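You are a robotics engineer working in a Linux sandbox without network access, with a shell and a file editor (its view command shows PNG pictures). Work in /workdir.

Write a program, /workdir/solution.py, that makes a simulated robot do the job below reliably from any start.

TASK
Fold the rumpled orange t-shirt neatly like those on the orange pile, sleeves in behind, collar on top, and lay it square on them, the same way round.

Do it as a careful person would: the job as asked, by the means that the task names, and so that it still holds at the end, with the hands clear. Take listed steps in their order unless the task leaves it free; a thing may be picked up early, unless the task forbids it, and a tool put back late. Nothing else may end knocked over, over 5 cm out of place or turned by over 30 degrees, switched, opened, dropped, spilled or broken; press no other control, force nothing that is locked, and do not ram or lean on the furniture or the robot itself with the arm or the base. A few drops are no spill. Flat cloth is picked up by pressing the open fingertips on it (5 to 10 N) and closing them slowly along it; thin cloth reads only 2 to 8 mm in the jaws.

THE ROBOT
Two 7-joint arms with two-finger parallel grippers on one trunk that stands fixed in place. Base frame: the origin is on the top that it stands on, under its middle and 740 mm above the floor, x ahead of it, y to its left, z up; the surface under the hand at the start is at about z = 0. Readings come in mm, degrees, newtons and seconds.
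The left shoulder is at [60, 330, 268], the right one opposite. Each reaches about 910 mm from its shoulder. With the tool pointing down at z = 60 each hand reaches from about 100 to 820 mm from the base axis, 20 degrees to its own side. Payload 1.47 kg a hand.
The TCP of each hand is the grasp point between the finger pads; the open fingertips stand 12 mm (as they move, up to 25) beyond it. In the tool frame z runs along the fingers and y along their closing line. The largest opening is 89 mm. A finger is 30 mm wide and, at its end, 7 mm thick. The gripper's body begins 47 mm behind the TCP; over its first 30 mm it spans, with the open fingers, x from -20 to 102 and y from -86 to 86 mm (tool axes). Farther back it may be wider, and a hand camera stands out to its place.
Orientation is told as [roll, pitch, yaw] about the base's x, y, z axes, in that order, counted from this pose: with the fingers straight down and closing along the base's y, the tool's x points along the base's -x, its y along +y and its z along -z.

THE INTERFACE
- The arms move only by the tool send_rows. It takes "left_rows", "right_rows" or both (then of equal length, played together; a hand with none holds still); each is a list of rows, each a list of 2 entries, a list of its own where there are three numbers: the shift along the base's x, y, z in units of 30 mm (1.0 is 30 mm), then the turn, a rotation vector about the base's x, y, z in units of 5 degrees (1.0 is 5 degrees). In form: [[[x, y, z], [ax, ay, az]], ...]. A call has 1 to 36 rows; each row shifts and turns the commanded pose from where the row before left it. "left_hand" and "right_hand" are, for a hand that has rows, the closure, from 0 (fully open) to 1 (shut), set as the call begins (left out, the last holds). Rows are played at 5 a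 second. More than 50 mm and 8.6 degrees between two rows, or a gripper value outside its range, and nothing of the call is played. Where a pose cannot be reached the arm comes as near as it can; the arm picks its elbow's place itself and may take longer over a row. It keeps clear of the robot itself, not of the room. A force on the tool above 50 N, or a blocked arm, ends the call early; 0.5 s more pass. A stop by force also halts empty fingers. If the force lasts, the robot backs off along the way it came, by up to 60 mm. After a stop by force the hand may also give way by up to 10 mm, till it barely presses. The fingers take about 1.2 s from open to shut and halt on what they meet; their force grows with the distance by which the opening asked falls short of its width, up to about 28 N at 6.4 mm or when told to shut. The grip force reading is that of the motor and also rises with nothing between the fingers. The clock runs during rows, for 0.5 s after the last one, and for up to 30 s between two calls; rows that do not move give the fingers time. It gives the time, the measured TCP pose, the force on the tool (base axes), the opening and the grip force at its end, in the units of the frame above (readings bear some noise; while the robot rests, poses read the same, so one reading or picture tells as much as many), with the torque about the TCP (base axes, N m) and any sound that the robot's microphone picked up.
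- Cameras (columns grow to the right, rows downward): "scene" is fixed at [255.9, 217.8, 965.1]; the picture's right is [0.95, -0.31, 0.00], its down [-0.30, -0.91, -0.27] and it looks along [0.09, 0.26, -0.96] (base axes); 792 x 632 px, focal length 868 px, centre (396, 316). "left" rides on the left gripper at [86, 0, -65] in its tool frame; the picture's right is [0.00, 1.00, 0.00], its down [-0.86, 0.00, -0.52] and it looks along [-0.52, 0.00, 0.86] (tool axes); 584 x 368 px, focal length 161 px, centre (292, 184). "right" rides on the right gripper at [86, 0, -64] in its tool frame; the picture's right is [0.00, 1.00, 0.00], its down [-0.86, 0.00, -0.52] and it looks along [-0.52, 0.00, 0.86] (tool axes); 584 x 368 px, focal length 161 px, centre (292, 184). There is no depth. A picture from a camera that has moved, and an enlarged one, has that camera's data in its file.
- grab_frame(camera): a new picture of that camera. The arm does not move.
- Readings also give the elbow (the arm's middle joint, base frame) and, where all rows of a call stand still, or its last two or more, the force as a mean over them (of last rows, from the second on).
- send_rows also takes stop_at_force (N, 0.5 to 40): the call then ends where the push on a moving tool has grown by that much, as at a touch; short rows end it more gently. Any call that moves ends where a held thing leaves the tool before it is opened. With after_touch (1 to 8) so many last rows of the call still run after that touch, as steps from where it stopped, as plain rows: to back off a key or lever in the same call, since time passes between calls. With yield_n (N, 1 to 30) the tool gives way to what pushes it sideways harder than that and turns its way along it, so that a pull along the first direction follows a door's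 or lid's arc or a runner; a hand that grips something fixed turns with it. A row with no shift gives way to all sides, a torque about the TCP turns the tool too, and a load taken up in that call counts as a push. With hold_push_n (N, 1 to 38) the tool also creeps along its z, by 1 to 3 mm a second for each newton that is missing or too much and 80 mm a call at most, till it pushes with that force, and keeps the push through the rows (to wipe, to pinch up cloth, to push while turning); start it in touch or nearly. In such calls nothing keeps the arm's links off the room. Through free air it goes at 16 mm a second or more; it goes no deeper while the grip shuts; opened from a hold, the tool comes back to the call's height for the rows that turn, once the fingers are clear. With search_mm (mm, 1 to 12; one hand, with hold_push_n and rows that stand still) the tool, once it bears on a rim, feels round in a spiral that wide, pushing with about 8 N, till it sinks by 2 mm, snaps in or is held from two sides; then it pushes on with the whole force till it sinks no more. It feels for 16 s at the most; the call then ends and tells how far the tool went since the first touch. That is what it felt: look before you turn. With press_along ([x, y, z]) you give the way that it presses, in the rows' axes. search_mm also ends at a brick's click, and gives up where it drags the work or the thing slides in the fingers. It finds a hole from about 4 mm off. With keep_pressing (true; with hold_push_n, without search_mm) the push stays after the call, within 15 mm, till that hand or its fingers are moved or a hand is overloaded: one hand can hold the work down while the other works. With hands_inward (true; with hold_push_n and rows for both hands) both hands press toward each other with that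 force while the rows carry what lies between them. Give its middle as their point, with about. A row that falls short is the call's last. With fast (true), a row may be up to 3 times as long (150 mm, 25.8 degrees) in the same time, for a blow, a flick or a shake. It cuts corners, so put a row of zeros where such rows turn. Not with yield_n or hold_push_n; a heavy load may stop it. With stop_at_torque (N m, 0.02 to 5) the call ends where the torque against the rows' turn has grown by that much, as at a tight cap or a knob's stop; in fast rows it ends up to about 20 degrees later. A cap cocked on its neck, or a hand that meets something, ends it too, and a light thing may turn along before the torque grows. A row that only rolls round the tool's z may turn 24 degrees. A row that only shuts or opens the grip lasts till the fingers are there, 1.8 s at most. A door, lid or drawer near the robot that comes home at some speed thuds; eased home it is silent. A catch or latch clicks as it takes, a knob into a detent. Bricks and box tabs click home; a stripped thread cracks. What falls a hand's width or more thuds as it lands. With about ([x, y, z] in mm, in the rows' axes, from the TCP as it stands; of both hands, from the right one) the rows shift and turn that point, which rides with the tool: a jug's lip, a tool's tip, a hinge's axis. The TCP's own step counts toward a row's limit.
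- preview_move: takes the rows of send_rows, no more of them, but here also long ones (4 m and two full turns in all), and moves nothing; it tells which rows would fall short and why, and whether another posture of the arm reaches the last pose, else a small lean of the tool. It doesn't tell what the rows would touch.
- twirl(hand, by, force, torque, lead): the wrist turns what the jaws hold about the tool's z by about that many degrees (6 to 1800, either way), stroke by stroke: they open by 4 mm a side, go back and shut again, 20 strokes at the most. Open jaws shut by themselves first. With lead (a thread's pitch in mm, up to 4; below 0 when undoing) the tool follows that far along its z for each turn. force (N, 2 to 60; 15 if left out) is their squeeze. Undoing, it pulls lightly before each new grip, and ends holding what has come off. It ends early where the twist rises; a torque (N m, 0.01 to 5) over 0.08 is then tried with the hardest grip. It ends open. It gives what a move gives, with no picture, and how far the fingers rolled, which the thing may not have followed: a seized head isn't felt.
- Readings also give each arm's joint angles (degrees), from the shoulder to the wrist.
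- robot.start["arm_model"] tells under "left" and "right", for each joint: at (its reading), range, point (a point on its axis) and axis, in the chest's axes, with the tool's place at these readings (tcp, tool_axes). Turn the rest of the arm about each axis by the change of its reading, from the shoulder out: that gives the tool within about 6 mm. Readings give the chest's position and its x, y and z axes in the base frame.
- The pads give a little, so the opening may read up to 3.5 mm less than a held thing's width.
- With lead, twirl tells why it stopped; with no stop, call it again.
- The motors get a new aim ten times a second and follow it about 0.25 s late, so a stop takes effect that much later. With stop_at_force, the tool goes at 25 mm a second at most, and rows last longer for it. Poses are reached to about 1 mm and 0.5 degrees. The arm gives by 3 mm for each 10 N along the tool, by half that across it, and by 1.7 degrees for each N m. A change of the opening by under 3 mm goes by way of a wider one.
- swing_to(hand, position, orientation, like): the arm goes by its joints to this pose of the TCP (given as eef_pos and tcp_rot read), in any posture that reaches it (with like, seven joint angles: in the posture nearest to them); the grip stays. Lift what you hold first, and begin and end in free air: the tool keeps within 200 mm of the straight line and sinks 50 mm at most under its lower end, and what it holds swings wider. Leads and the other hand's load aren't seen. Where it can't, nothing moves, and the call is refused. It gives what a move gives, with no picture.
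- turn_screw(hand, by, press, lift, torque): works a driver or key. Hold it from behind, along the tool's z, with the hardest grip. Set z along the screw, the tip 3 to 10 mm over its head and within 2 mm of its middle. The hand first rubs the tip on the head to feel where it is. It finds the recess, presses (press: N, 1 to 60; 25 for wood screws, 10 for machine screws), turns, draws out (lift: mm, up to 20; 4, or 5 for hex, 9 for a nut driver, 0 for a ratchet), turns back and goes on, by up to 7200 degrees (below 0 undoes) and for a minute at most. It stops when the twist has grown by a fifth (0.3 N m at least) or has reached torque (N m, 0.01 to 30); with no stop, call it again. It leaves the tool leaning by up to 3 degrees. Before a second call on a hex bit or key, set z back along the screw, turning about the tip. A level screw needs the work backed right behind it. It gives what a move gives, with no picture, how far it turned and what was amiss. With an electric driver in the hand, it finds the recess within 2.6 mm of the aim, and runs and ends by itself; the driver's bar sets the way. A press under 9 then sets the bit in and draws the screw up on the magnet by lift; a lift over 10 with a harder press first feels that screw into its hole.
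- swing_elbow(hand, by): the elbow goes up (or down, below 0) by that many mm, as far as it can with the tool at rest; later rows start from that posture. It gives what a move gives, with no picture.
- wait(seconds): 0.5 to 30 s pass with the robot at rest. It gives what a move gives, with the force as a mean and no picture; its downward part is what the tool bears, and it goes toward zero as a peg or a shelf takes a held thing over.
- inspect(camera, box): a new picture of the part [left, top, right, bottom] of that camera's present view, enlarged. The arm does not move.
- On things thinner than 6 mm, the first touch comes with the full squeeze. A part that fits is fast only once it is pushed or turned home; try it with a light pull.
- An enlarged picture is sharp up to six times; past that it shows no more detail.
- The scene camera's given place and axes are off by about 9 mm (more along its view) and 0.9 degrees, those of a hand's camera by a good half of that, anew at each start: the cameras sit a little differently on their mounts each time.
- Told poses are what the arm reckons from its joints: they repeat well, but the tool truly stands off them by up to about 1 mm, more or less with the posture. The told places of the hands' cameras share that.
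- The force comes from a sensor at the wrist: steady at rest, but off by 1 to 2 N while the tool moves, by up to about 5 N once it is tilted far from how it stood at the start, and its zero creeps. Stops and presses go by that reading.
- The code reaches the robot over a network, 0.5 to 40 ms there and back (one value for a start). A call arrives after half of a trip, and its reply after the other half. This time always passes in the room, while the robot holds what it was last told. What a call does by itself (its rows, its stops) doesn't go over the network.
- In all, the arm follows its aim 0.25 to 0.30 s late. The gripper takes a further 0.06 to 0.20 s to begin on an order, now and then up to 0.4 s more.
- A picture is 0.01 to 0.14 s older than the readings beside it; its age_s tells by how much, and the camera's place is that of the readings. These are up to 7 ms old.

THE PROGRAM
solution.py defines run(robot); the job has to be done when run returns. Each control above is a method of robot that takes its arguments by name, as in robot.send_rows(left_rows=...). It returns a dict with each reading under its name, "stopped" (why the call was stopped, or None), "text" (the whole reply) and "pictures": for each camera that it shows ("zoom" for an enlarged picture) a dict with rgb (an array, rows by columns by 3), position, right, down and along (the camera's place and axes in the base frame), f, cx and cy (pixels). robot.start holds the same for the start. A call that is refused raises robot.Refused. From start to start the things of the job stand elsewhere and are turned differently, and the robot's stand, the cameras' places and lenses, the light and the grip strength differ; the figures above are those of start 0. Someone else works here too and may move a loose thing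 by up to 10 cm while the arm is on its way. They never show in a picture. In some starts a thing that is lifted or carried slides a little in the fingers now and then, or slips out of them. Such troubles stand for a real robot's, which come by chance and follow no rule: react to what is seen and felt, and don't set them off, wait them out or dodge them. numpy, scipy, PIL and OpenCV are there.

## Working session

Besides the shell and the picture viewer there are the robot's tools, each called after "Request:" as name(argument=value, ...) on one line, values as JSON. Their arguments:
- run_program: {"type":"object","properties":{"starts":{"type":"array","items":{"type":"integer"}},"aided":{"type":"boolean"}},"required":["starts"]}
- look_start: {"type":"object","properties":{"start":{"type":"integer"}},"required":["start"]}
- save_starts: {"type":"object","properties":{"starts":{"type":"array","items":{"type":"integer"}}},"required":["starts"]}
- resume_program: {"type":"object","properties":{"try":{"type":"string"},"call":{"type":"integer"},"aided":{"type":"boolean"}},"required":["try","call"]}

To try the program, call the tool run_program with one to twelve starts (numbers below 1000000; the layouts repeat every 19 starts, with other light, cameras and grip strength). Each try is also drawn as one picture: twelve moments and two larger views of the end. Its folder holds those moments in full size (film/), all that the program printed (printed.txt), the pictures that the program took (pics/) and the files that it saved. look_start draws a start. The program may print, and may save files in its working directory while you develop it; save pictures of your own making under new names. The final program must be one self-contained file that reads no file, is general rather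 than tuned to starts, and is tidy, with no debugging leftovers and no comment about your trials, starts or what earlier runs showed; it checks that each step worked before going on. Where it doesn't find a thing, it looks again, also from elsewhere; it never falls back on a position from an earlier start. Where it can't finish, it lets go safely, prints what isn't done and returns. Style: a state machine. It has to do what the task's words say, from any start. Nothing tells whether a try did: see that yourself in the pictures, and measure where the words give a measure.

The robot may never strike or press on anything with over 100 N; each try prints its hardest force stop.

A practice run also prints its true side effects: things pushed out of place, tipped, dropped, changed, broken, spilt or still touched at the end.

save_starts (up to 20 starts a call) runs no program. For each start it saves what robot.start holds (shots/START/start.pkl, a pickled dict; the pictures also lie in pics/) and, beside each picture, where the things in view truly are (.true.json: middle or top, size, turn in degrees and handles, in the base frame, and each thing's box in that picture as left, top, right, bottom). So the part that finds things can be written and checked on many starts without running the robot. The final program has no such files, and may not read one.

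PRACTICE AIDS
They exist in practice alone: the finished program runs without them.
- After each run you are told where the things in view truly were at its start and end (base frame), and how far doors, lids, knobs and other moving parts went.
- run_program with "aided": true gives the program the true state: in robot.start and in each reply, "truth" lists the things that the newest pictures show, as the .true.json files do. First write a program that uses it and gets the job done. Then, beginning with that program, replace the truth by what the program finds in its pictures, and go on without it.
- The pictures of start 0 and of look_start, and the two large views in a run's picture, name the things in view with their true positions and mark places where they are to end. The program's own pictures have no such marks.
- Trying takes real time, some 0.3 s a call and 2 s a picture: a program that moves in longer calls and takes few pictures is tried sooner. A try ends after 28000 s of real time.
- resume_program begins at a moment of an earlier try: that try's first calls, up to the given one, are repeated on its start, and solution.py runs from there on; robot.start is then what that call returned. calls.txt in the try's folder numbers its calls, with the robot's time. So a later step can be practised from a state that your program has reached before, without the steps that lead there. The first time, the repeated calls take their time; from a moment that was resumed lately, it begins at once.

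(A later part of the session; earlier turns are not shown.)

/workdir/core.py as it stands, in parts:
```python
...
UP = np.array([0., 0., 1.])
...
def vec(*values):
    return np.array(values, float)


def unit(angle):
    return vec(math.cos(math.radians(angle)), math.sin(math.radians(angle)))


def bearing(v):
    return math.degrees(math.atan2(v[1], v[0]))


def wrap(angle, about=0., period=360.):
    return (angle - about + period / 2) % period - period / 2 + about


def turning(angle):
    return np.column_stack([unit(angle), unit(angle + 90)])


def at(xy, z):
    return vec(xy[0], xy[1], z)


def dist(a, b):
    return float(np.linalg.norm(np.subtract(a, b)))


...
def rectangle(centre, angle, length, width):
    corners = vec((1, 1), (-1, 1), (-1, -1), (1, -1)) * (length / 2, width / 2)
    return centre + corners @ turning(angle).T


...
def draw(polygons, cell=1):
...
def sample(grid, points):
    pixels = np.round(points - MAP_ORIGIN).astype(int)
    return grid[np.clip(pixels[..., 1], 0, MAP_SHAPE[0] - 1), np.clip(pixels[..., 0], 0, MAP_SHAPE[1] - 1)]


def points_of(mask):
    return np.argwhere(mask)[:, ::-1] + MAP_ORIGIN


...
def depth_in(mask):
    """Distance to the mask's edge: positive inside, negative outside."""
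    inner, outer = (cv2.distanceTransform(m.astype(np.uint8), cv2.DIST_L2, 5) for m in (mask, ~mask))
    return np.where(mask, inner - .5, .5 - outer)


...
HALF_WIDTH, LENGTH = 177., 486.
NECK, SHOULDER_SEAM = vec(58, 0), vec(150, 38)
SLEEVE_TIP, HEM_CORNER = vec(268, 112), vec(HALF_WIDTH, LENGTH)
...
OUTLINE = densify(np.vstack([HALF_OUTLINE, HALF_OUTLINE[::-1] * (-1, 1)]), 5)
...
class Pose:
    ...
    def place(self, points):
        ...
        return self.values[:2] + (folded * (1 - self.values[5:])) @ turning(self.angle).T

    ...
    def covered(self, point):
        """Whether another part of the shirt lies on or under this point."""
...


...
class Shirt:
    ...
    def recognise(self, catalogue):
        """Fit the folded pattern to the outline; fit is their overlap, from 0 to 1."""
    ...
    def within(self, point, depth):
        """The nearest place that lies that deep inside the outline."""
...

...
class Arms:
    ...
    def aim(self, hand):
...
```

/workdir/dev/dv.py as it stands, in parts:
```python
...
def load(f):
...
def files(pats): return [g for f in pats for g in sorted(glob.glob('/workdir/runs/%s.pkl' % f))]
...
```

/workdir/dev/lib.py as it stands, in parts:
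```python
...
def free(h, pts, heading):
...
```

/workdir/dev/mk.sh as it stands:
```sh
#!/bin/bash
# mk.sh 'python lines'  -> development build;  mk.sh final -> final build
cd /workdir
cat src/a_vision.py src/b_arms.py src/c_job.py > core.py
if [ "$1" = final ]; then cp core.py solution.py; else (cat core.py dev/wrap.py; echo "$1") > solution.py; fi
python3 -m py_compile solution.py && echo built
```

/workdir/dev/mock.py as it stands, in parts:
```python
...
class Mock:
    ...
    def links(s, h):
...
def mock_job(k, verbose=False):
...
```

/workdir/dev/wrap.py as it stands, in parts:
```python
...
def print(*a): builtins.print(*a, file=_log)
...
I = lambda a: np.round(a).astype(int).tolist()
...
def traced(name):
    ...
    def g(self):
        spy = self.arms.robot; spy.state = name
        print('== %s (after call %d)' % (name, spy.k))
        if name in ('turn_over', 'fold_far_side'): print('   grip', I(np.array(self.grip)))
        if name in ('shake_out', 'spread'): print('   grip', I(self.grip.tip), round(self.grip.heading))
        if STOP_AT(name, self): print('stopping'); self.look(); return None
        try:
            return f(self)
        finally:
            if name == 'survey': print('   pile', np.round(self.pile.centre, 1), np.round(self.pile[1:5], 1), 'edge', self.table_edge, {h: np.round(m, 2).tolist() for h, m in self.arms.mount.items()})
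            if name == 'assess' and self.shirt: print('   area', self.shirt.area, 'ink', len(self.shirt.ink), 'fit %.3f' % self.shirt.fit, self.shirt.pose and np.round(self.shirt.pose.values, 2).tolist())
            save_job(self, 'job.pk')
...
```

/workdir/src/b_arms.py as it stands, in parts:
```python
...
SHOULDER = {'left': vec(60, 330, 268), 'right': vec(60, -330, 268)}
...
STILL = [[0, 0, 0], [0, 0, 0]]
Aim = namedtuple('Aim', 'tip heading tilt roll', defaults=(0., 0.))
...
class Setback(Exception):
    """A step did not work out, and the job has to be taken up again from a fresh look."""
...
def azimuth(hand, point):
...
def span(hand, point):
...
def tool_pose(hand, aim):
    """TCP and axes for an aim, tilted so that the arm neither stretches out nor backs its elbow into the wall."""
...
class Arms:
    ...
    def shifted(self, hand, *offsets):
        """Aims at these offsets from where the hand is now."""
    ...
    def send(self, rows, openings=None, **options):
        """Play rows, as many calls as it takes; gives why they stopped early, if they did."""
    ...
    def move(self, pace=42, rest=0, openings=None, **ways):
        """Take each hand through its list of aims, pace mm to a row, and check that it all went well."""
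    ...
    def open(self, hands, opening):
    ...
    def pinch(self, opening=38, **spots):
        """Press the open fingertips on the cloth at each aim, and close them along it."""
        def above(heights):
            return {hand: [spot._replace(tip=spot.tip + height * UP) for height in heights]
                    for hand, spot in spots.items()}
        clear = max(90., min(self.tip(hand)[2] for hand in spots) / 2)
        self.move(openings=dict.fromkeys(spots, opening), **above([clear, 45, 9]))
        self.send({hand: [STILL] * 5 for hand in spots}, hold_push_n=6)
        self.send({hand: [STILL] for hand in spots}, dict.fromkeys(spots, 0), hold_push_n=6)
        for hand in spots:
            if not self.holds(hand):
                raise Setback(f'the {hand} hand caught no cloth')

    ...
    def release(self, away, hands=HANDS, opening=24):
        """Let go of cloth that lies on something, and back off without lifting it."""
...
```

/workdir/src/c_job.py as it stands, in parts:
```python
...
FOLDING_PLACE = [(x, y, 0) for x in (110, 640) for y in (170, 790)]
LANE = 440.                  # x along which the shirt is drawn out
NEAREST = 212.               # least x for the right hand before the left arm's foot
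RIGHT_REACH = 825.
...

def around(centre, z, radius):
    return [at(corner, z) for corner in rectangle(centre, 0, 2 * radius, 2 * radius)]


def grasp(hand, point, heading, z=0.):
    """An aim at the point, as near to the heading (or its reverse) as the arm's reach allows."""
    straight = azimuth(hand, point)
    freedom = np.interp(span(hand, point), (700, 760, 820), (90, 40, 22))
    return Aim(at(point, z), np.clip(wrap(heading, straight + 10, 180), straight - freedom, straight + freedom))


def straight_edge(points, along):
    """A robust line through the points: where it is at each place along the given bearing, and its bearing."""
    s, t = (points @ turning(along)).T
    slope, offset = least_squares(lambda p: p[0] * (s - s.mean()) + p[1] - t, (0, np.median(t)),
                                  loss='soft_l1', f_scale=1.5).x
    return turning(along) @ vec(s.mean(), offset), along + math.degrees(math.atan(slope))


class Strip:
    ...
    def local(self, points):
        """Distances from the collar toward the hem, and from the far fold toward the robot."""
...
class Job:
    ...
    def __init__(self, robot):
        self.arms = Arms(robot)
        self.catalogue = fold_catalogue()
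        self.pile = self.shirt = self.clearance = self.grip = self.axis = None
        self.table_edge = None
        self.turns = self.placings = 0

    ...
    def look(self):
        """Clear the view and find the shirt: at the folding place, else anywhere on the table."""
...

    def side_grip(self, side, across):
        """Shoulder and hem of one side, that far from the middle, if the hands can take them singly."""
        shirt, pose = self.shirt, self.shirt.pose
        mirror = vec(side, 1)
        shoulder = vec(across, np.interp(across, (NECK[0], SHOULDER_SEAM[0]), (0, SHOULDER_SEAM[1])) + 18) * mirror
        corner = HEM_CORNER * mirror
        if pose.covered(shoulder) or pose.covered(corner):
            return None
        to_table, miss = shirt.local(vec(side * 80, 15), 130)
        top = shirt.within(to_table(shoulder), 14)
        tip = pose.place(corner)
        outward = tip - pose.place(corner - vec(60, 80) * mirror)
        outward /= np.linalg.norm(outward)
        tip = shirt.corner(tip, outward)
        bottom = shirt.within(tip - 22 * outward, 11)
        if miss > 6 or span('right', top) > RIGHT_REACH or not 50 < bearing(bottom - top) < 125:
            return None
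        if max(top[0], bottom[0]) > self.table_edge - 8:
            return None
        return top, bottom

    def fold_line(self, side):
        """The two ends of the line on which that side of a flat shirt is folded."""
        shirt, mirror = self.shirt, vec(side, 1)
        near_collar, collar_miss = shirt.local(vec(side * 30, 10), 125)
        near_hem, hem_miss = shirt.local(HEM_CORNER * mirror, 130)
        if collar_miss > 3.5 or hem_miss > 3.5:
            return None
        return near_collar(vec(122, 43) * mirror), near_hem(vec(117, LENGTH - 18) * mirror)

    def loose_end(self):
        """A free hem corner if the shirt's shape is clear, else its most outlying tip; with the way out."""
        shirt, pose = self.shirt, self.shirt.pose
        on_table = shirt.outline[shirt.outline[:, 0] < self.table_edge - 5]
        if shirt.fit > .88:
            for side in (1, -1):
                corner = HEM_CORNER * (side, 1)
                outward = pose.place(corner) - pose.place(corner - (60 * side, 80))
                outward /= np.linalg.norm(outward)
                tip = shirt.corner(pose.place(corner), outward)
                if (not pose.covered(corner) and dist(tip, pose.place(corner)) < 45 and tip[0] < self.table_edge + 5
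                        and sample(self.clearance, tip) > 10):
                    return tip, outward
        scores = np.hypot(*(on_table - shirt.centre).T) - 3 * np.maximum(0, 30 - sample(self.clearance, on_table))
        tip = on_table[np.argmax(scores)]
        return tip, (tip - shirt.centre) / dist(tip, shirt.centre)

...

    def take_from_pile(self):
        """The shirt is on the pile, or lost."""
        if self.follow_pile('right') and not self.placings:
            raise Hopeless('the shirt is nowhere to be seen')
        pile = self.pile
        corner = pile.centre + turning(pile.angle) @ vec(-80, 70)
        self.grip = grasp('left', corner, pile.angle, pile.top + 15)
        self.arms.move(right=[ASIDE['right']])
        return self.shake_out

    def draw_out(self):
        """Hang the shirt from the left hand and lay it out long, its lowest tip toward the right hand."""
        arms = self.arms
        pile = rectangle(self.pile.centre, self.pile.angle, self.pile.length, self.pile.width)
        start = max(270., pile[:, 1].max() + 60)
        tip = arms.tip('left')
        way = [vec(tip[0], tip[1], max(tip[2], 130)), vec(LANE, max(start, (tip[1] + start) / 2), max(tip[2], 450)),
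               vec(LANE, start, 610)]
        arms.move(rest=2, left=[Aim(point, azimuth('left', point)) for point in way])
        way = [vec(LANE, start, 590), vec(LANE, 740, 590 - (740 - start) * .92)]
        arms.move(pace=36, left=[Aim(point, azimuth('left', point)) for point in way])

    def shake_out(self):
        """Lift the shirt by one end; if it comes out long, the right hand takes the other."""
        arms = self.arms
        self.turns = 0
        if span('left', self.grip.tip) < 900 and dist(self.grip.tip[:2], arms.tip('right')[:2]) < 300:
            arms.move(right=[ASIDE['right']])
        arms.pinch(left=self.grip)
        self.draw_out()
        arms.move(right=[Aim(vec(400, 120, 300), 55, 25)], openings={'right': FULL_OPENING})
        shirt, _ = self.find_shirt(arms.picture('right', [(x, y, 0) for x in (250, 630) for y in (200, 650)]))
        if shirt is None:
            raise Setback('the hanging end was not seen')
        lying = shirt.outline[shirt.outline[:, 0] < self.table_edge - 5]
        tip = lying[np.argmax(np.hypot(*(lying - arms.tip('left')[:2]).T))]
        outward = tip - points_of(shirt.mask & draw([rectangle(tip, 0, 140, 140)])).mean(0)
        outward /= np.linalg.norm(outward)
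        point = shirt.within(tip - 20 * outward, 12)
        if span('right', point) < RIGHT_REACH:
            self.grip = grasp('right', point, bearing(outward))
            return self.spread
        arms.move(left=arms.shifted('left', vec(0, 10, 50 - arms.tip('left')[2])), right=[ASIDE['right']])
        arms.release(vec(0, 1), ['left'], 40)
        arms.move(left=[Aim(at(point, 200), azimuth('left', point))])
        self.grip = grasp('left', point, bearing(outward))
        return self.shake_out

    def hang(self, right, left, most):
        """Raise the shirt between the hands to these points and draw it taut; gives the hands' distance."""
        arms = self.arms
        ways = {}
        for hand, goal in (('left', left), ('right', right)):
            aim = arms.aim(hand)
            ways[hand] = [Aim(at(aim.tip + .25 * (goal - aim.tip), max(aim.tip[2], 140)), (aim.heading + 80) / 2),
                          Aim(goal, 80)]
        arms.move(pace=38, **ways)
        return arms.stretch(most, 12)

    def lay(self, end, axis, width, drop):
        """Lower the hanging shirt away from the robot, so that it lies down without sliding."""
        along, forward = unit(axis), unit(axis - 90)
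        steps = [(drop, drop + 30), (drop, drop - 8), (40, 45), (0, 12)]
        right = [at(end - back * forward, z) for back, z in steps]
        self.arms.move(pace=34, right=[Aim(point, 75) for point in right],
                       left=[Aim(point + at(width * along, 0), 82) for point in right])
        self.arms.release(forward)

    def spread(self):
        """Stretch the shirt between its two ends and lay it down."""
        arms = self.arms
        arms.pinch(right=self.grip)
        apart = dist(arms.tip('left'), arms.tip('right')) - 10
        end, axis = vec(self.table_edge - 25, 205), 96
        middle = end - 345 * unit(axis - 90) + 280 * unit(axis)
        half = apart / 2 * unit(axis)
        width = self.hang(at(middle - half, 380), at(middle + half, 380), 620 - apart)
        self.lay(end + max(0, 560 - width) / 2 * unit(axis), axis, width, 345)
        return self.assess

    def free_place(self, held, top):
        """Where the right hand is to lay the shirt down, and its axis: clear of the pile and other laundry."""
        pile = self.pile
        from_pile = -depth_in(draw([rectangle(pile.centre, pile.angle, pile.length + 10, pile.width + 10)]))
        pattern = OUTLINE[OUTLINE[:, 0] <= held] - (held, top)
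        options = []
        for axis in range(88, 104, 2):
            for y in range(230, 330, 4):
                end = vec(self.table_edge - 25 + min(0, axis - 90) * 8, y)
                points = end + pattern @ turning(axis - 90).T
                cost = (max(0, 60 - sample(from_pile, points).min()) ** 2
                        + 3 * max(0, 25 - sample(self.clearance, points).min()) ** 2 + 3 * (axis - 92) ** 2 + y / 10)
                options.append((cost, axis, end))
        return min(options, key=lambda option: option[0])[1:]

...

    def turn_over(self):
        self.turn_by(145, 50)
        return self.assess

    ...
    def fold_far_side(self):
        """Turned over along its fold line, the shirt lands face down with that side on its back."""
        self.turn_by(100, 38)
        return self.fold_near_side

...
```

```bash
cd /workdir; cp -r src /tmp/src_025; python3 - <<'E'
import re
p='src/c_job.py'; s=open(p).read()
def rep(a,b,cnt=1):
    global s
    assert s.count(a)>=1, a
    s=s.replace(a,b,cnt)
rep("LANE = 440. ","LANE = 405. ")
rep('''    freedom = np.interp(span(hand, point), (700, 760, 820), (90, 40, 22))
    return Aim(at(point, z), np.clip(wrap(heading, straight + 10, 180), straight - freedom, straight + freedom))
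''','''    freedom = np.interp(span(hand, point), (700, 760, 820), (90, 40, 22))
    heading = np.clip(wrap(heading, straight + 10, 180), straight - freedom, straight + freedom)
    crowded = np.interp(span('left', point), (250, 320), (1, 0)) if hand == 'right' else 0
    if crowded:              # lean away from the left arm
        heading = np.clip(heading, straight - 20 + 35 * crowded, straight + 30)
    return Aim(at(point, z), heading, 30 * crowded)
''')
a=s.index("    def side_grip("); b=s.index("    def fold_line(")
s=s[:a]+'''    def side_grip(self, side, across):
        """A point of the top edge that far from the middle, and that side's hem corner, if both lie free."""
        shirt, pose = self.shirt, self.shirt.pose
        mirror = vec(side, 1)
        mark, corner = below_top_edge(across) * mirror, HEM_CORNER * mirror
        if pose.covered(mark) or pose.covered(corner):
            return None
        to_table, miss = shirt.local(below_top_edge(across - 60) * mirror, 130)
        top = shirt.within(to_table(mark), 14)
        outward = unit(bearing(pose.place(corner) - pose.place(corner - vec(60, 80) * mirror)))
        bottom = shirt.within(shirt.corner(pose.place(corner), outward) - 22 * outward, 11)
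        if miss > 6 or span('right', top) > RIGHT_REACH or min(span('left', top), span('left', bottom)) < 150:
            return None
        if max(top[0], bottom[0]) > self.table_edge - 8 or not -60 < bearing(bottom - top) < 150:
            return None
        return Grip(top, bottom, below_top_edge(across), HEM_CORNER - (13, 18))

'''+s[b:]
rep('''        return near_collar(vec(122, 43) * mirror), near_hem(vec(117, LENGTH - 18) * mirror)
''','''        shoulder, hem = vec(122, 43), vec(117, LENGTH - 18)
        return Grip(near_collar(shoulder * mirror), near_hem(hem * mirror), shoulder - (22, 5), hem - (17, 0))
''')
a=s.index("    def loose_end("); b=s.index("    def take_from_pile(")
s=s[:a]+'''    def loose_end(self, shirt):
        """A grasp on the tip that hung lowest when the shirt was last laid down, else on its most outlying one."""
        points = shirt.outline[shirt.outline[:, 0] < self.table_edge - 5]
        offsets = points - shirt.centre
        scores = np.hypot(*offsets.T) if self.trailing is None else offsets @ self.trailing
        scores -= 3 * np.maximum(0, 30 - sample(self.clearance, points))
        scores -= 3 * np.maximum(0, 170 - np.hypot(*(points - SHOULDER['left'][:2]).T))
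        tip = points[np.argmax(scores)]
        outward = bearing(tip - points_of(shirt.mask & draw([rectangle(tip, 0, 140, 140)])).mean(0))
        return shirt.within(tip - 20 * unit(outward), 12), outward

    def assess(self):
        """Look at the shirt and choose the step that brings it nearest to lying flat, face up."""
        shirt = self.look()
        if shirt is None:
            return self.take_from_pile
        if shirt.area > 75000:
            shirt.recognise(self.catalogue)
        if shirt.fit > .86 and self.turns < 6:
            sides = sorted((1, -1), key=lambda side: shirt.pose.place(vec(side * 150, 150))[0])
            self.turns += 1
            if shirt.fit > .93 and shirt.area > 140000 and len(shirt.ink) > 1200:
                self.grip = self.fold_line(sides[0])
                if self.grip:
                    return self.fold_far_side
            for across in (142, 175, 210, 245):
                for side in sides:
                    self.grip = self.side_grip(side, across)
                    if self.grip:
                        return self.turn_over
        self.grip = grasp('left', *self.loose_end(shirt))
        return self.shake_out

'''+s[b:]
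rep('''        if collar_miss > 3.5 or hem_miss > 3.5:
            return None
''','''        if collar_miss > 3.5 or hem_miss > 3.5 or abs(wrap(shirt.pose.angle)) > 30:
            return None
''')
rep("start = max(270., pile[:, 1].max() + 60)","start = max(240., pile[:, 1].max() + 50)")
rep("vec(LANE, 740, 590 - (740 - start) * .92)]\n        arms.move(pace=36, left=[Aim(point, azimuth('left', point)) for point in way])",
    "vec(LANE + 35, start + 470, 158)]\n        arms.move(pace=36, left=[Aim(point, azimuth('left', point)) for point in way])\n        self.trailing = vec(0, -1)")
a=s.index("        lying = shirt.outline[shirt"); b=s.index("        if span('right', point) < RIGHT_REACH:")
s=s[:a]+"        point, outward = self.loose_end(shirt)\n"+s[b:]
rep("grasp('right', point, bearing(outward))","grasp('right', point, outward)")
rep("grasp('left', point, bearing(outward))","grasp('left', point, outward)")
rep("        self.arms.release(forward)\n","        self.arms.release(forward)\n        self.trailing = -forward\n")
rep("vec(self.table_edge - 25, 205), 96","vec(self.table_edge - 25, 170), 95")
a=s.index("    def free_place("); b=s.index("    def turn_over(")
s=s[:a]+'''    def free_place(self, grip):
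        """Where the right hand is to lay the shirt down, and its axis: clear of the pile and other laundry."""
        pile = self.pile
        from_pile = -depth_in(draw([rectangle(pile.centre, pile.angle, pile.length + 10, pile.width + 10)]))
        pattern = (OUTLINE - grip.top_mark) @ turning(bearing(grip.bottom_mark - grip.top_mark) - 90)
        pattern = pattern[(pattern[:, 0] <= 0) & (pattern[:, 0] > -420)]
        options = []
        for axis in range(88, 104, 2):
            for y in range(230, 310, 4):
                end = vec(self.table_edge - 25 + min(0, axis - 90) * 8, y)
                points = end + pattern @ turning(axis - 90).T
                cost = (max(0, 60 - sample(from_pile, points).min()) ** 2
                        + 3 * max(0, 25 - sample(self.clearance, points).min()) ** 2 + 3 * (axis - 92) ** 2 + y / 10)
                options.append((cost, axis, end))
        return min(options, key=lambda option: option[0])[1:]

    def turn_by(self, grip):
        """Take shoulder and hem, let the shirt hang from them, and lay it down away from the robot."""
        arms = self.arms
        heading, apart = bearing(grip.bottom - grip.top), dist(grip.top_mark, grip.bottom_mark)
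        arms.pinch(right=grasp('right', grip.top, heading), left=grasp('left', grip.bottom, heading))
        if heading < 45:     # the left hand first carries the hem round, over the right arm
            turns = np.linspace(heading, 50, 4)
            arms.move(pace=38, right=arms.shifted('right', *[vec(20 * k, -10 * k, 20 * k + 10) for k in range(4)]),
                      left=[Aim(at(grip.top + (.8 * apart - 10) * unit(turn), 130), turn) for turn in turns])
        axis, end = self.free_place(grip)
        drop = min(365., (end[0] - NEAREST) / unit(axis - 90)[0])
        start = end - drop * unit(axis - 90)
        width = self.hang(at(start + 15 * unit(axis), 410), at(start + (apart - 20) * unit(axis), 410), 110)
        if abs(width - apart) > 55:
            raise Setback(f'shoulder and hem are {width:.0f} mm apart')
        self.lay(end, axis, width, drop)
        self.axis = axis

'''+s[b:]
rep("self.turn_by(145, 50)","self.turn_by(self.grip)")
rep("self.turn_by(100, 38)","self.turn_by(self.grip)")
rep("self.grip = self.axis = None","self.grip = self.axis = self.trailing = None")
rep('''

def around(''','''
Grip = namedtuple('Grip', 'top bottom top_mark bottom_mark')
Grip.__doc__ = 'Places on the table for the right and the left hand, and the points of the pattern that they take.'


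def around(''')
rep('''def straight_edge(''','''def below_top_edge(across):
    return vec(across, 18 + np.interp(across, *np.transpose([NECK, SHOULDER_SEAM, SLEEVE_TIP])))


def straight_edge(''')
open(p,'w').write(s)
p='src/b_arms.py'; s=open(p).read()
rep('''        clear = max(90., min(self.tip(hand)[2] for hand in spots) / 2)
''','')
rep("above([clear, 45, 9])","above([90, 45, 9])")
open(p,'w').write(s)
p='dev/wrap.py'; s=open(p).read()
rep("print('   grip', I(np.array(self.grip)))","print('   grip', I(np.array(self.grip)), round(bearing(self.grip[1] - self.grip[0])))")
open(p,'w').write(s)
E
dev/mk.sh "MOST_STEPS = 14"; cd dev; cat > m2.py <<'E'
from mock import *
from ov import job_of
for f in files(sys.argv[1:]):
    d = load(f); k = int(d['name'].split('start')[1].split('/')[0]) % 19
    m, job = mock_job(k, False); job.cam = d['cam']; job.pile = d['pile']; job.table_edge = d['edge']; job.trailing = vec(-1, 0) if not f.endswith(('029_assess_left.pkl', '031_assess_left.pkl')) else None
    st = job.assess(); m.worst = {}
    g = job.grip
    desc = (I(np.array(g[:3])), round(bearing(g[1] - g[0]))) if isinstance(g, Grip) else (I(g.tip), round(g.heading))
    try:
        if st.__name__ == 'shake_out': job.arms.pinch(left=job.grip); job.draw_out()
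        else: st()
    except Setback as e: print('   SETBACK', e)
    print(d['name'], '%.3f' % job.shirt.fit, st.__name__, desc, m.worst, job.axis, I(m.p['right']))
E
python3 m2.py '025_start?/*assess_left' '025_start12/*assess_left'
```

```text
built
025_start0/029_assess_left 0.000 shake_out ([449, 572, 0], 52) {'lex': 18, 'lreach': 43, 'lj7': 155, 'lj6': 59, 'gap': 212, 'post': 190} None [348, 12, 335]
025_start0/058_assess_left 0.948 turn_over ([[289, 441], [569, 257], [245, 116]], -33) {'lex': -58, 'lreach': 90, 'lj7': 129, 'lj6': 65, 'rex': 73, 'rreach': 42, 'rj7': 92, 'rj6': 86, 'gap': 23, 'post': 60} 100 [592, 284, 117]
025_start0/087_assess_left 0.927 shake_out ([320, 406, 0], 27) {'lex': -47, 'lreach': 43, 'lj7': 166, 'lj6': 59, 'gap': 212, 'post': 190} None [348, 12, 335]
025_start1/029_assess_left 0.000 shake_out ([449, 571, 0], 52) {'lex': 12, 'lreach': 43, 'lj7': 157, 'lj6': 59, 'gap': 277, 'post': 227} None [368, -74, 345]
025_start1/069_assess_left 0.832 shake_out ([292, 297, 0], 26) {'lex': -55, 'lreach': 43, 'lj7': 151, 'lj6': 59, 'gap': 227, 'post': 223} None [368, -74, 345]
025_start1/088_assess_left 0.000 shake_out ([297, 398, 0], 37) {'lex': -52, 'lreach': 43, 'lj7': 154, 'lj6': 59, 'gap': 277, 'post': 215} None [368, -74, 345]
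025_start2/029_assess_left 0.000 shake_out ([448, 569, 0], 51) {'lex': 17, 'lreach': 43, 'lj7': 156, 'lj6': 59, 'gap': 218, 'post': 196} None [344, 6, 341]
025_start2/058_assess_left 0.954 turn_over ([[262, 403], [573, 238], [210, 94]], -28) {'lex': -57, 'lreach': 90, 'lj7': 133, 'lj6': 66, 'rex': 69, 'rreach': 40, 'rj7': 92, 'rj6': 88, 'gap': 37, 'post': 57} 102 [592, 295, 117]
025_start2/078_assess_left 0.000 shake_out ([460, 409, 0], 5) {'lex': 1, 'lreach': 43, 'lj7': 166, 'lj6': 59, 'gap': 218, 'post': 196} None [344, 6, 341]
025_start3/029_assess_left 0.000 shake_out ([452, 567, 0], 52) {'lex': 32, 'lreach': 42, 'lj7': 149, 'lj6': 58, 'gap': 297, 'post': 186} None [377, -95, 333]
025_start3/069_assess_left 0.963 turn_over ([[269, 436], [531, 742], [142, 53]], 49) {'lex': 2, 'lreach': 83, 'lj7': 120, 'lj6': 79, 'rex': 36, 'rreach': 41, 'rj7': 94, 'rj6': 85, 'gap': 60, 'post': 55} 92 [600, 230, 118]
025_start3/089_assess_left 0.956 turn_over ([[324, 388], [529, 739], [142, 53]], 60) {'lex': 5, 'lreach': 86, 'lj7': 120, 'lj6': 79, 'rex': 38, 'rreach': 42, 'rj7': 95, 'rj6': 85, 'gap': 98, 'post': 61} 92 [600, 230, 118]
025_start4/031_assess_left 0.000 shake_out ([449, 571, 0], 52) {'lex': 23, 'lreach': 42, 'lj7': 154, 'lj6': 59, 'gap': 207, 'post': 193} None [347, 18, 350]
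025_start4/093_assess_left 0.958 shake_out ([263, 590, 0], 142) {'lex': -20, 'lreach': 42, 'lj7': 85, 'lj6': 59, 'gap': 207, 'post': 163} None [347, 18, 350]
025_start5/031_assess_left 0.000 shake_out ([451, 573, 0], 52) {'lex': 36, 'lreach': 43, 'lj7': 147, 'lj6': 58, 'gap': 186, 'post': 178} None [385, 39, 344]
025_start5/060_assess_left 0.874 turn_over ([[420, 350], [529, 716], [142, 53]], 73) {'lex': 26, 'lreach': 87, 'lj7': 123, 'lj6': 80, 'rex': 96, 'rreach': 42, 'rj7': 97, 'rj6': 92, 'gap': 87, 'post': 61} 96 [600, 278, 117]
025_start5/078_assess_left 0.936 turn_over ([[408, 364], [542, 722], [142, 53]], 69) {'lex': 25, 'lreach': 86, 'lj7': 123, 'lj6': 80, 'rex': 96, 'rreach': 42, 'rj7': 98, 'rj6': 92, 'gap': 88, 'post': 61} 96 [600, 278, 117]
025_start5/090_assess_left 0.944 turn_over ([[176, 453], [476, 200], [210, 94]], -40) {'lex': 3, 'lreach': 93, 'lj7': 120, 'lj6': 71, 'rex': 92, 'rreach': 40, 'rj7': 94, 'rj6': 90, 'gap': 14, 'post': 57} 102 [599, 301, 116]
025_start8/029_assess_left 0.000 shake_out ([449, 571, 0], 53) {'lex': 18, 'lreach': 42, 'lj7': 155, 'lj6': 59, 'gap': 239, 'post': 210} None [366, -20, 347]
025_start8/080_assess_left 0.873 turn_over ([[266, 443], [584, 228], [210, 94]], -34) {'lex': -51, 'lreach': 89, 'lj7': 127, 'lj6': 74, 'rex': 68, 'rreach': 41, 'rj7': 93, 'rj6': 89, 'gap': 31, 'post': 56} 96 [600, 264, 118]
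025_start8/098_assess_left 0.000 shake_out ([446, 294, 0], 33) {'lex': -13, 'lreach': 42, 'lj7': 133, 'lj6': 59, 'gap': 189, 'post': 206} None [366, -20, 347]
025_start12/031_assess_left 0.000 shake_out ([449, 571, 0], 52) {'lex': 29, 'lreach': 42, 'lj7': 151, 'lj6': 57, 'gap': 185, 'post': 186} None [368, 66, 346]
025_start12/095_assess_left 0.934 turn_over ([[255, 434], [586, 259], [210, 94]], -28) {'lex': -14, 'lreach': 89, 'lj7': 126, 'lj6': 78, 'rex': 86, 'rreach': 39, 'rj7': 94, 'rj6': 93, 'gap': 37, 'post': 49} 98 [592, 294, 117]
```

```bash
cd /workdir/dev; cat > m3.py <<'E'
from mock import *
from ov import job_of
def gap(m):
    a, b = m.links('left'), m.links('right')
    D = np.linalg.norm(a[:, None, :3] - b[None, :, :3], axis=2) - a[:, None, 3] - b[None, :, 3]
    i, j = np.unravel_index(D.argmin(), D.shape)
    return round(D.min()), int(i // 12), int(j // 12)
for f in files(sys.argv[1:]):
    d = load(f); k = int(d['name'].split('start')[1].split('/')[0]) % 19
    m, job = mock_job(k, False); job.cam = d['cam']; job.pile = d['pile']; job.table_edge = d['edge']; job.trailing = vec(-1, 0)
    st = job.assess(); f0 = m.send_rows
    def g(**kw):
        m.worst = {}; r = f0(**kw); print('   ', I(m.p['left']), I(m.p['right']), I(job.arms.aim('right')[1:]), gap(m), m.worst.get('gap')); return r
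    m.send_rows = g; print(d['name']); st()
E
python3 m3.py '025_start0/058_assess_left' '025_start2/058_assess_left'
```

```text
025_start0/058_assess_left
    [569, 257, 32] [290, 436, 34] [126, 14, 0] (70, 2, 4) 23
    [569, 257, 32] [290, 436, 34] [100, 39, 0] (70, 2, 4) 70
    [569, 257, 32] [290, 436, 34] [100, 39, 0] (70, 2, 4) 70
    [469, 655, 153] [350, 406, 104] [100, 39, 0] (191, 4, 5) 79
    [152, 551, 435] [211, 243, 435] [100, 39, 0] (143, 1, 6) 132
    [148, 571, 435] [214, 224, 435] [80, 14, 0] (151, 1, 6) 145
    [510, 635, 35] [571, 282, 38] [80, 14, 0] (265, 4, 5) 136
    [510, 635, 35] [571, 282, 38] [75, 37, 0] (265, 4, 5) 265
    [532, 639, 115] [592, 284, 117] [75, 37, 0] (275, 4, 5) 269
025_start2/058_assess_left
    [573, 238, 32] [262, 402, 35] [126, 14, 0] (71, 2, 4) 37
    [573, 238, 32] [262, 402, 35] [105, 30, 0] (71, 2, 4) 71
    [573, 238, 32] [262, 402, 35] [105, 30, 0] (71, 2, 4) 71
    [450, 626, 153] [322, 372, 105] [105, 30, 0] (177, 1, 2) 77
    [140, 564, 434] [214, 243, 435] [105, 30, 0] (145, 1, 6) 122
    [137, 582, 434] [218, 225, 435] [80, 14, 0] (153, 1, 6) 147
    [497, 657, 35] [571, 292, 37] [80, 14, 0] (285, 4, 5) 139
    [497, 657, 35] [571, 292, 37] [75, 41, 0] (285, 4, 5) 285
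    [518, 661, 115] [592, 295, 117] [75, 41, 0] (296, 4, 5) 290
```

```bash
cd /workdir; python3 - <<'E'
p='src/b_arms.py'; s=open(p).read()
a=s.index("        def above(heights):"); b=s.index("        self.send({hand: [STILL] * 5")
s=s[:a]+'''        ways = {}
        for hand, spot in spots.items():
            fingers = tool_pose(hand, spot)[1][:, 2]
            ways[hand] = [spot._replace(tip=spot.tip + offset) for offset in (30 * UP - 70 * fingers, 40 * UP, 9 * UP)]
        self.move(openings=dict.fromkeys(spots, opening), **ways)
'''+s[b:]
open(p,'w').write(s)
E
dev/mk.sh "MOST_STEPS = 16"; cd dev; python3 m2.py '025_start0/058_assess_left' '025_start2/058_assess_left' '025_start12/095_assess_left' '025_start5/090_assess_left' '025_start3/069_assess_left'
```

```text
built
025_start0/058_assess_left 0.948 turn_over ([[289, 441], [569, 257], [245, 116]], -33) {'lex': -58, 'lreach': 91, 'lj7': 129, 'lj6': 65, 'rex': 73, 'rreach': 42, 'rj7': 92, 'rj6': 86, 'gap': 35, 'post': 60} 100 [592, 284, 117]
025_start2/058_assess_left 0.954 turn_over ([[262, 403], [573, 238], [210, 94]], -28) {'lex': -57, 'lreach': 89, 'lj7': 133, 'lj6': 66, 'rex': 68, 'rreach': 40, 'rj7': 92, 'rj6': 88, 'gap': 46, 'post': 56} 102 [592, 295, 117]
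025_start12/095_assess_left 0.934 turn_over ([[255, 434], [586, 259], [210, 94]], -28) {'lex': -14, 'lreach': 90, 'lj7': 126, 'lj6': 78, 'rex': 85, 'rreach': 39, 'rj7': 94, 'rj6': 93, 'gap': 52, 'post': 48} 98 [592, 294, 117]
025_start5/090_assess_left 0.944 turn_over ([[176, 453], [476, 200], [210, 94]], -40) {'lex': 3, 'lreach': 92, 'lj7': 120, 'lj6': 71, 'rex': 92, 'rreach': 40, 'rj7': 94, 'rj6': 90, 'gap': 22, 'post': 56} 102 [599, 301, 116]
025_start3/069_assess_left 0.963 turn_over ([[269, 436], [531, 742], [142, 53]], 49) {'lex': 2, 'lreach': 83, 'lj7': 120, 'lj6': 79, 'rex': 35, 'rreach': 41, 'rj7': 94, 'rj6': 85, 'gap': 60, 'post': 54} 92 [600, 230, 118]
```

Request:
run_program(starts=[0,1,2,3,4,5,6,7,8,9,10,12], aided=true)

```text
start 0: the program ran to its end; ended at 256 s after 116 calls; force stops 0; side effects: none; picture: runs/026_start0/film.png
truly, at the start (base frame, mm): orange t-shirt middle [392.0, 481.0, 35.0], its own corners (two of the hem, then the upper outer ends) [[397.0, 562.0, 2.0], [415.0, 486.0, 1.0], [294.0, 464.0, 1.0], [465.0, 542.0, 3.0]], the middle of its top edge [339.0, 390.0, 2.0], 17% lying open; folded orange t-shirt middle [322.0, 55.0, 40.0], turned 77.0 degrees; folded orange t-shirt middle [312.0, 58.0, 19.0], turned 74.0 degrees; shirt board middle [316.0, 54.0, 5.0], turned 76.0 degrees; red terry cloth middle [223.0, 747.0, 20.0], its own corners [[233.0, 721.0, 3.0], [119.0, 722.0, 3.0], [110.0, 750.0, 3.0], [306.0, 680.0, 3.0]], 26% lying open
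truly, at the end (base frame, mm): orange t-shirt middle [436.0, 421.0, 5.0], its own corners (two of the hem, then the upper outer ends) [[256.0, 646.0, 8.0], [475.0, 684.0, 17.0], [447.0, 308.0, 5.0], [239.0, 279.0, 2.0]], the middle of its top edge [499.0, 212.0, 2.0], 76% lying open; folded orange t-shirt middle [322.0, 55.0, 40.0], turned 77.0 degrees; folded orange t-shirt middle [312.0, 58.0, 19.0], turned 74.0 degrees; shirt board middle [316.0, 54.0, 5.0], turned 76.0 degrees

start 1: the program ran to its end; ended at 308 s after 131 calls; force stops 0; side effects: none; picture: runs/026_start1/film.png
truly, at the start (base frame, mm): orange t-shirt middle [392.0, 481.0, 35.0], its own corners (two of the hem, then the upper outer ends) [[397.0, 562.0, 2.0], [415.0, 486.0, 1.0], [294.0, 464.0, 1.0], [465.0, 542.0, 3.0]], the middle of its top edge [339.0, 390.0, 2.0], 17% lying open; folded orange t-shirt middle [346.0, -26.0, 40.0], turned 114.0 degrees; folded orange t-shirt middle [338.0, -35.0, 19.0], turned 111.0 degrees; shirt board middle [342.0, -30.0, 5.0], turned 113.0 degrees
truly, at the end (base frame, mm): orange t-shirt middle [345.0, -38.0, 54.0], its own corners (two of the hem, then the upper outer ends) [[237.0, -173.0, 11.0], [181.0, -13.0, 33.0], [369.0, -54.0, 59.0], [463.0, -94.0, 75.0]], the middle of its top edge [253.0, -79.0, 63.0], 36% lying open; folded orange t-shirt middle [346.0, -26.0, 40.0], turned 114.0 degrees; folded orange t-shirt middle [338.0, -35.0, 19.0], turned 111.0 degrees; shirt board middle [342.0, -30.0, 5.0], turned 113.0 degrees

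start 2: the program ran to its end; ended at 262 s after 118 calls; force stops 0; side effects: none; picture: runs/026_start2/film.png
truly, at the start (base frame, mm): orange t-shirt middle [392.0, 481.0, 35.0], its own corners (two of the hem, then the upper outer ends) [[397.0, 562.0, 2.0], [415.0, 486.0, 1.0], [294.0, 464.0, 1.0], [465.0, 542.0, 3.0]], the middle of its top edge [339.0, 390.0, 2.0], 17% lying open; folded orange t-shirt middle [315.0, 50.0, 40.0], turned 113.0 degrees; folded orange t-shirt middle [307.0, 40.0, 19.0], turned 110.0 degrees; shirt board middle [311.0, 45.0, 5.0], turned 112.0 degrees
truly, at the end (base frame, mm): orange t-shirt middle [396.0, 401.0, 6.0], its own corners (two of the hem, then the upper outer ends) [[529.0, 671.0, 2.0], [197.0, 618.0, 4.0], [168.0, 274.0, 10.0], [577.0, 280.0, 1.0]], the middle of its top edge [405.0, 255.0, 28.0], 84% lying open; folded orange t-shirt middle [315.0, 50.0, 40.0], turned 113.0 degrees; folded orange t-shirt middle [307.0, 40.0, 19.0], turned 110.0 degrees; shirt board middle [311.0, 45.0, 5.0], turned 112.0 degrees

start 3: the program ran to its end; ended at 272 s after 125 calls; force stops 0; side effects: none; picture: runs/026_start3/film.png
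truly, at the start (base frame, mm): orange t-shirt middle [392.0, 481.0, 35.0], its own corners (two of the hem, then the upper outer ends) [[397.0, 562.0, 2.0], [415.0, 486.0, 1.0], [294.0, 464.0, 1.0], [465.0, 542.0, 3.0]], the middle of its top edge [339.0, 390.0, 2.0], 17% lying open; folded orange t-shirt middle [358.0, -48.0, 40.0], turned 79.0 degrees; folded orange t-shirt middle [349.0, -44.0, 19.0], turned 76.0 degrees; shirt board middle [352.0, -49.0, 5.0], turned 78.0 degrees; red terry cloth middle [223.0, 747.0, 20.0], its own corners [[233.0, 721.0, 3.0], [119.0, 722.0, 3.0], [110.0, 750.0, 3.0], [306.0, 680.0, 3.0]], 26% lying open
truly, at the end (base frame, mm): orange t-shirt middle [442.0, 398.0, 8.0], its own corners (two of the hem, then the upper outer ends) [[341.0, 609.0, 2.0], [487.0, 622.0, 17.0], [502.0, 264.0, 20.0], [233.0, 363.0, 5.0]], the middle of its top edge [431.0, 209.0, 2.0], 74% lying open; folded orange t-shirt middle [358.0, -48.0, 40.0], turned 79.0 degrees; folded orange t-shirt middle [349.0, -44.0, 19.0], turned 76.0 degrees; shirt board middle [352.0, -49.0, 5.0], turned 78.0 degrees

start 4: the program ran to its end; ended at 324 s after 135 calls; force stops 0; side effects: none; picture: runs/026_start4/film.png
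truly, at the start (base frame, mm): orange t-shirt middle [392.0, 481.0, 35.0], its own corners (two of the hem, then the upper outer ends) [[397.0, 562.0, 2.0], [415.0, 486.0, 1.0], [294.0, 464.0, 1.0], [465.0, 542.0, 3.0]], the middle of its top edge [339.0, 390.0, 2.0], 17% lying open; folded orange t-shirt middle [317.0, 61.0, 40.0], turned 115.0 degrees; folded orange t-shirt middle [310.0, 52.0, 19.0], turned 113.0 degrees; shirt board middle [314.0, 56.0, 5.0], turned 114.0 degrees; red terry cloth middle [223.0, 747.0, 20.0], its own corners [[233.0, 721.0, 3.0], [119.0, 722.0, 3.0], [110.0, 750.0, 3.0], [306.0, 680.0, 3.0]], 26% lying open
truly, at the end (base frame, mm): orange t-shirt middle [473.0, 533.0, 14.0], its own corners (two of the hem, then the upper outer ends) [[477.0, 356.0, 4.0], [466.0, 461.0, 6.0], [489.0, 779.0, 34.0], [479.0, 397.0, 1.0]], the middle of its top edge [432.0, 646.0, 2.0], 35% lying open; folded orange t-shirt middle [319.0, 64.0, 40.0], turned 114.0 degrees; folded orange t-shirt middle [312.0, 55.0, 19.0], turned 112.0 degrees; shirt board middle [316.0, 59.0, 5.0], turned 113.0 degrees

start 5: the program ran to its end; ended at 297 s after 132 calls; force stops 0; side effects: none; picture: runs/026_start5/film.png
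truly, at the start (base frame, mm): orange t-shirt middle [392.0, 481.0, 35.0], its own corners (two of the hem, then the upper outer ends) [[397.0, 562.0, 2.0], [415.0, 486.0, 1.0], [294.0, 464.0, 1.0], [465.0, 542.0, 3.0]], the middle of its top edge [339.0, 390.0, 2.0], 17% lying open; folded orange t-shirt middle [358.0, 83.0, 40.0], turned 101.0 degrees; folded orange t-shirt middle [347.0, 71.0, 19.0], turned 98.0 degrees; shirt board middle [353.0, 80.0, 5.0], turned 99.0 degrees
truly, at the end (base frame, mm): orange t-shirt middle [348.0, 89.0, 62.0], its own corners (two of the hem, then the upper outer ends) [[220.0, 40.0, 28.0], [204.0, 112.0, 37.0], [349.0, 165.0, 59.0], [347.0, 27.0, 60.0]], the middle of its top edge [262.0, 64.0, 61.0], 28% lying open; folded orange t-shirt middle [358.0, 84.0, 40.0], turned 101.0 degrees; folded orange t-shirt middle [347.0, 71.0, 19.0], turned 98.0 degrees; shirt board middle [353.0, 80.0, 5.0], turned 99.0 degrees

start 6: the program ran to its end; ended at 247 s after 113 calls; force stops 0; side effects: none; picture: runs/026_start6/film.png
truly, at the start (base frame, mm): orange t-shirt middle [392.0, 481.0, 35.0], its own corners (two of the hem, then the upper outer ends) [[397.0, 562.0, 2.0], [415.0, 486.0, 1.0], [294.0, 464.0, 1.0], [465.0, 542.0, 3.0]], the middle of its top edge [339.0, 390.0, 2.0], 17% lying open; folded orange t-shirt middle [310.0, -67.0, 40.0], turned 63.0 degrees; folded orange t-shirt middle [300.0, -72.0, 19.0], turned 60.0 degrees; shirt board middle [304.0, -67.0, 5.0], turned 62.0 degrees
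truly, at the end (base frame, mm): orange t-shirt middle [290.0, -81.0, 58.0], its own corners (two of the hem, then the upper outer ends) [[126.0, -86.0, 24.0], [187.0, 16.0, 21.0], [349.0, 8.0, 53.0], [263.0, -151.0, 60.0]], the middle of its top edge [206.0, -44.0, 57.0], 29% lying open; folded orange t-shirt middle [310.0, -67.0, 40.0], turned 63.0 degrees; folded orange t-shirt middle [300.0, -72.0, 19.0], turned 60.0 degrees; shirt board middle [304.0, -67.0, 5.0], turned 62.0 degrees

start 7: the program ran to its end; ended at 264 s after 123 calls; force stops 0; side effects: none; picture: runs/026_start7/film.png
truly, at the start (base frame, mm): orange t-shirt middle [392.0, 481.0, 35.0], its own corners (two of the hem, then the upper outer ends) [[397.0, 562.0, 2.0], [415.0, 486.0, 1.0], [294.0, 464.0, 1.0], [465.0, 542.0, 3.0]], the middle of its top edge [339.0, 390.0, 2.0], 17% lying open; folded orange t-shirt middle [316.0, -52.0, 40.0], turned 113.0 degrees; folded orange t-shirt middle [308.0, -62.0, 19.0], turned 111.0 degrees; shirt board middle [312.0, -57.0, 5.0], turned 112.0 degrees
truly, at the end (base frame, mm): orange t-shirt middle [448.0, 425.0, 6.0], its own corners (two of the hem, then the upper outer ends) [[294.0, 666.0, 2.0], [509.0, 679.0, 7.0], [459.0, 317.0, 9.0], [291.0, 310.0, 1.0]], the middle of its top edge [486.0, 214.0, 2.0], 76% lying open; folded orange t-shirt middle [316.0, -52.0, 40.0], turned 113.0 degrees; folded orange t-shirt middle [308.0, -62.0, 19.0], turned 111.0 degrees; shirt board middle [312.0, -57.0, 5.0], turned 112.0 degrees

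start 8: the program ran to its end; ended at 260 s after 117 calls; force stops 0; side effects: none; picture: runs/026_start8/film.png
truly, at the start (base frame, mm): orange t-shirt middle [392.0, 481.0, 35.0], its own corners (two of the hem, then the upper outer ends) [[397.0, 562.0, 2.0], [415.0, 486.0, 1.0], [294.0, 464.0, 1.0], [465.0, 542.0, 3.0]], the middle of its top edge [339.0, 390.0, 2.0], 17% lying open; folded orange t-shirt middle [343.0, 25.0, 40.0], turned 79.0 degrees; folded orange t-shirt middle [333.0, 29.0, 19.0], turned 76.0 degrees; shirt board middle [337.0, 24.0, 5.0], turned 78.0 degrees
truly, at the end (base frame, mm): orange t-shirt middle [484.0, 430.0, 9.0], its own corners (two of the hem, then the upper outer ends) [[438.0, 669.0, 19.0], [508.0, 687.0, 7.0], [440.0, 319.0, 14.0], [519.0, 330.0, 16.0]], the middle of its top edge [496.0, 215.0, 2.0], 49% lying open; folded orange t-shirt middle [343.0, 25.0, 40.0], turned 79.0 degrees; folded orange t-shirt middle [333.0, 29.0, 19.0], turned 76.0 degrees; shirt board middle [337.0, 24.0, 5.0], turned 78.0 degrees

start 9: the program ran to its end; ended at 279 s after 120 calls; force stops 0; side effects: none; picture: runs/026_start9/film.png
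truly, at the start (base frame, mm): orange t-shirt middle [392.0, 481.0, 35.0], its own corners (two of the hem, then the upper outer ends) [[397.0, 562.0, 2.0], [415.0, 486.0, 1.0], [294.0, 464.0, 1.0], [465.0, 542.0, 3.0]], the middle of its top edge [339.0, 390.0, 2.0], 17% lying open; folded orange t-shirt middle [360.0, 47.0, 40.0], turned 65.0 degrees; folded orange t-shirt middle [350.0, 42.0, 19.0], turned 62.0 degrees; shirt board middle [354.0, 47.0, 5.0], turned 64.0 degrees; red terry cloth middle [223.0, 747.0, 20.0], its own corners [[233.0, 721.0, 3.0], [119.0, 722.0, 3.0], [110.0, 750.0, 3.0], [305.0, 680.0, 3.0]], 26% lying open
truly, at the end (base frame, mm): orange t-shirt middle [479.0, 387.0, 9.0], its own corners (two of the hem, then the upper outer ends) [[607.0, 390.0, 2.0], [624.0, 622.0, -17.0], [485.0, 307.0, 10.0], [288.0, 335.0, 9.0]], the middle of its top edge [456.0, 214.0, 2.0], 55% lying open; folded orange t-shirt middle [360.0, 47.0, 40.0], turned 65.0 degrees; folded orange t-shirt middle [350.0, 42.0, 19.0], turned 62.0 degrees; shirt board middle [354.0, 47.0, 5.0], turned 64.0 degrees

start 10: the program ran to its end; ended at 244 s after 113 calls; force stops 0; side effects: none; picture: runs/026_start10/film.png
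truly, at the start (base frame, mm): orange t-shirt middle [392.0, 481.0, 35.0], its own corners (two of the hem, then the upper outer ends) [[397.0, 562.0, 2.0], [415.0, 486.0, 1.0], [294.0, 464.0, 1.0], [465.0, 542.0, 3.0]], the middle of its top edge [339.0, 390.0, 2.0], 17% lying open; folded orange t-shirt middle [313.0, 30.0, 40.0], turned 110.0 degrees; folded orange t-shirt middle [304.0, 18.0, 19.0], turned 107.0 degrees; shirt board middle [308.0, 26.0, 5.0], turned 108.0 degrees
truly, at the end (base frame, mm): orange t-shirt middle [427.0, 417.0, 5.0], its own corners (two of the hem, then the upper outer ends) [[579.0, 685.0, 12.0], [264.0, 657.0, 2.0], [253.0, 312.0, 1.0], [457.0, 312.0, 11.0]], the middle of its top edge [456.0, 205.0, 2.0], 82% lying open; folded orange t-shirt middle [313.0, 30.0, 40.0], turned 110.0 degrees; folded orange t-shirt middle [304.0, 18.0, 19.0], turned 107.0 degrees; shirt board middle [308.0, 26.0, 5.0], turned 108.0 degrees

start 12: the program ran to its end; ended at 252 s after 116 calls; force stops 0; side effects: none; picture: runs/026_start12/film.png
truly, at the start (base frame, mm): orange t-shirt middle [392.0, 481.0, 35.0], its own corners (two of the hem, then the upper outer ends) [[397.0, 562.0, 2.0], [415.0, 486.0, 1.0], [294.0, 464.0, 1.0], [465.0, 542.0, 3.0]], the middle of its top edge [339.0, 390.0, 2.0], 17% lying open; folded orange t-shirt middle [341.0, 109.0, 40.0], turned 82.0 degrees; folded orange t-shirt middle [331.0, 114.0, 19.0], turned 79.0 degrees; shirt board middle [335.0, 108.0, 5.0], turned 80.0 degrees; red terry cloth middle [223.0, 747.0, 20.0], its own corners [[233.0, 721.0, 3.0], [119.0, 722.0, 3.0], [110.0, 750.0, 3.0], [305.0, 680.0, 3.0]], 26% lying open
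truly, at the end (base frame, mm): orange t-shirt middle [409.0, 459.0, 5.0], its own corners (two of the hem, then the upper outer ends) [[495.0, 742.0, 16.0], [216.0, 679.0, 11.0], [213.0, 325.0, 1.0], [466.0, 352.0, 10.0]], the middle of its top edge [467.0, 246.0, 2.0], 82% lying open; folded orange t-shirt middle [341.0, 110.0, 40.0], turned 82.0 degrees; folded orange t-shirt middle [332.0, 114.0, 19.0], turned 79.0 degrees; shirt board middle [335.0, 108.0, 5.0], turned 80.0 degrees
```

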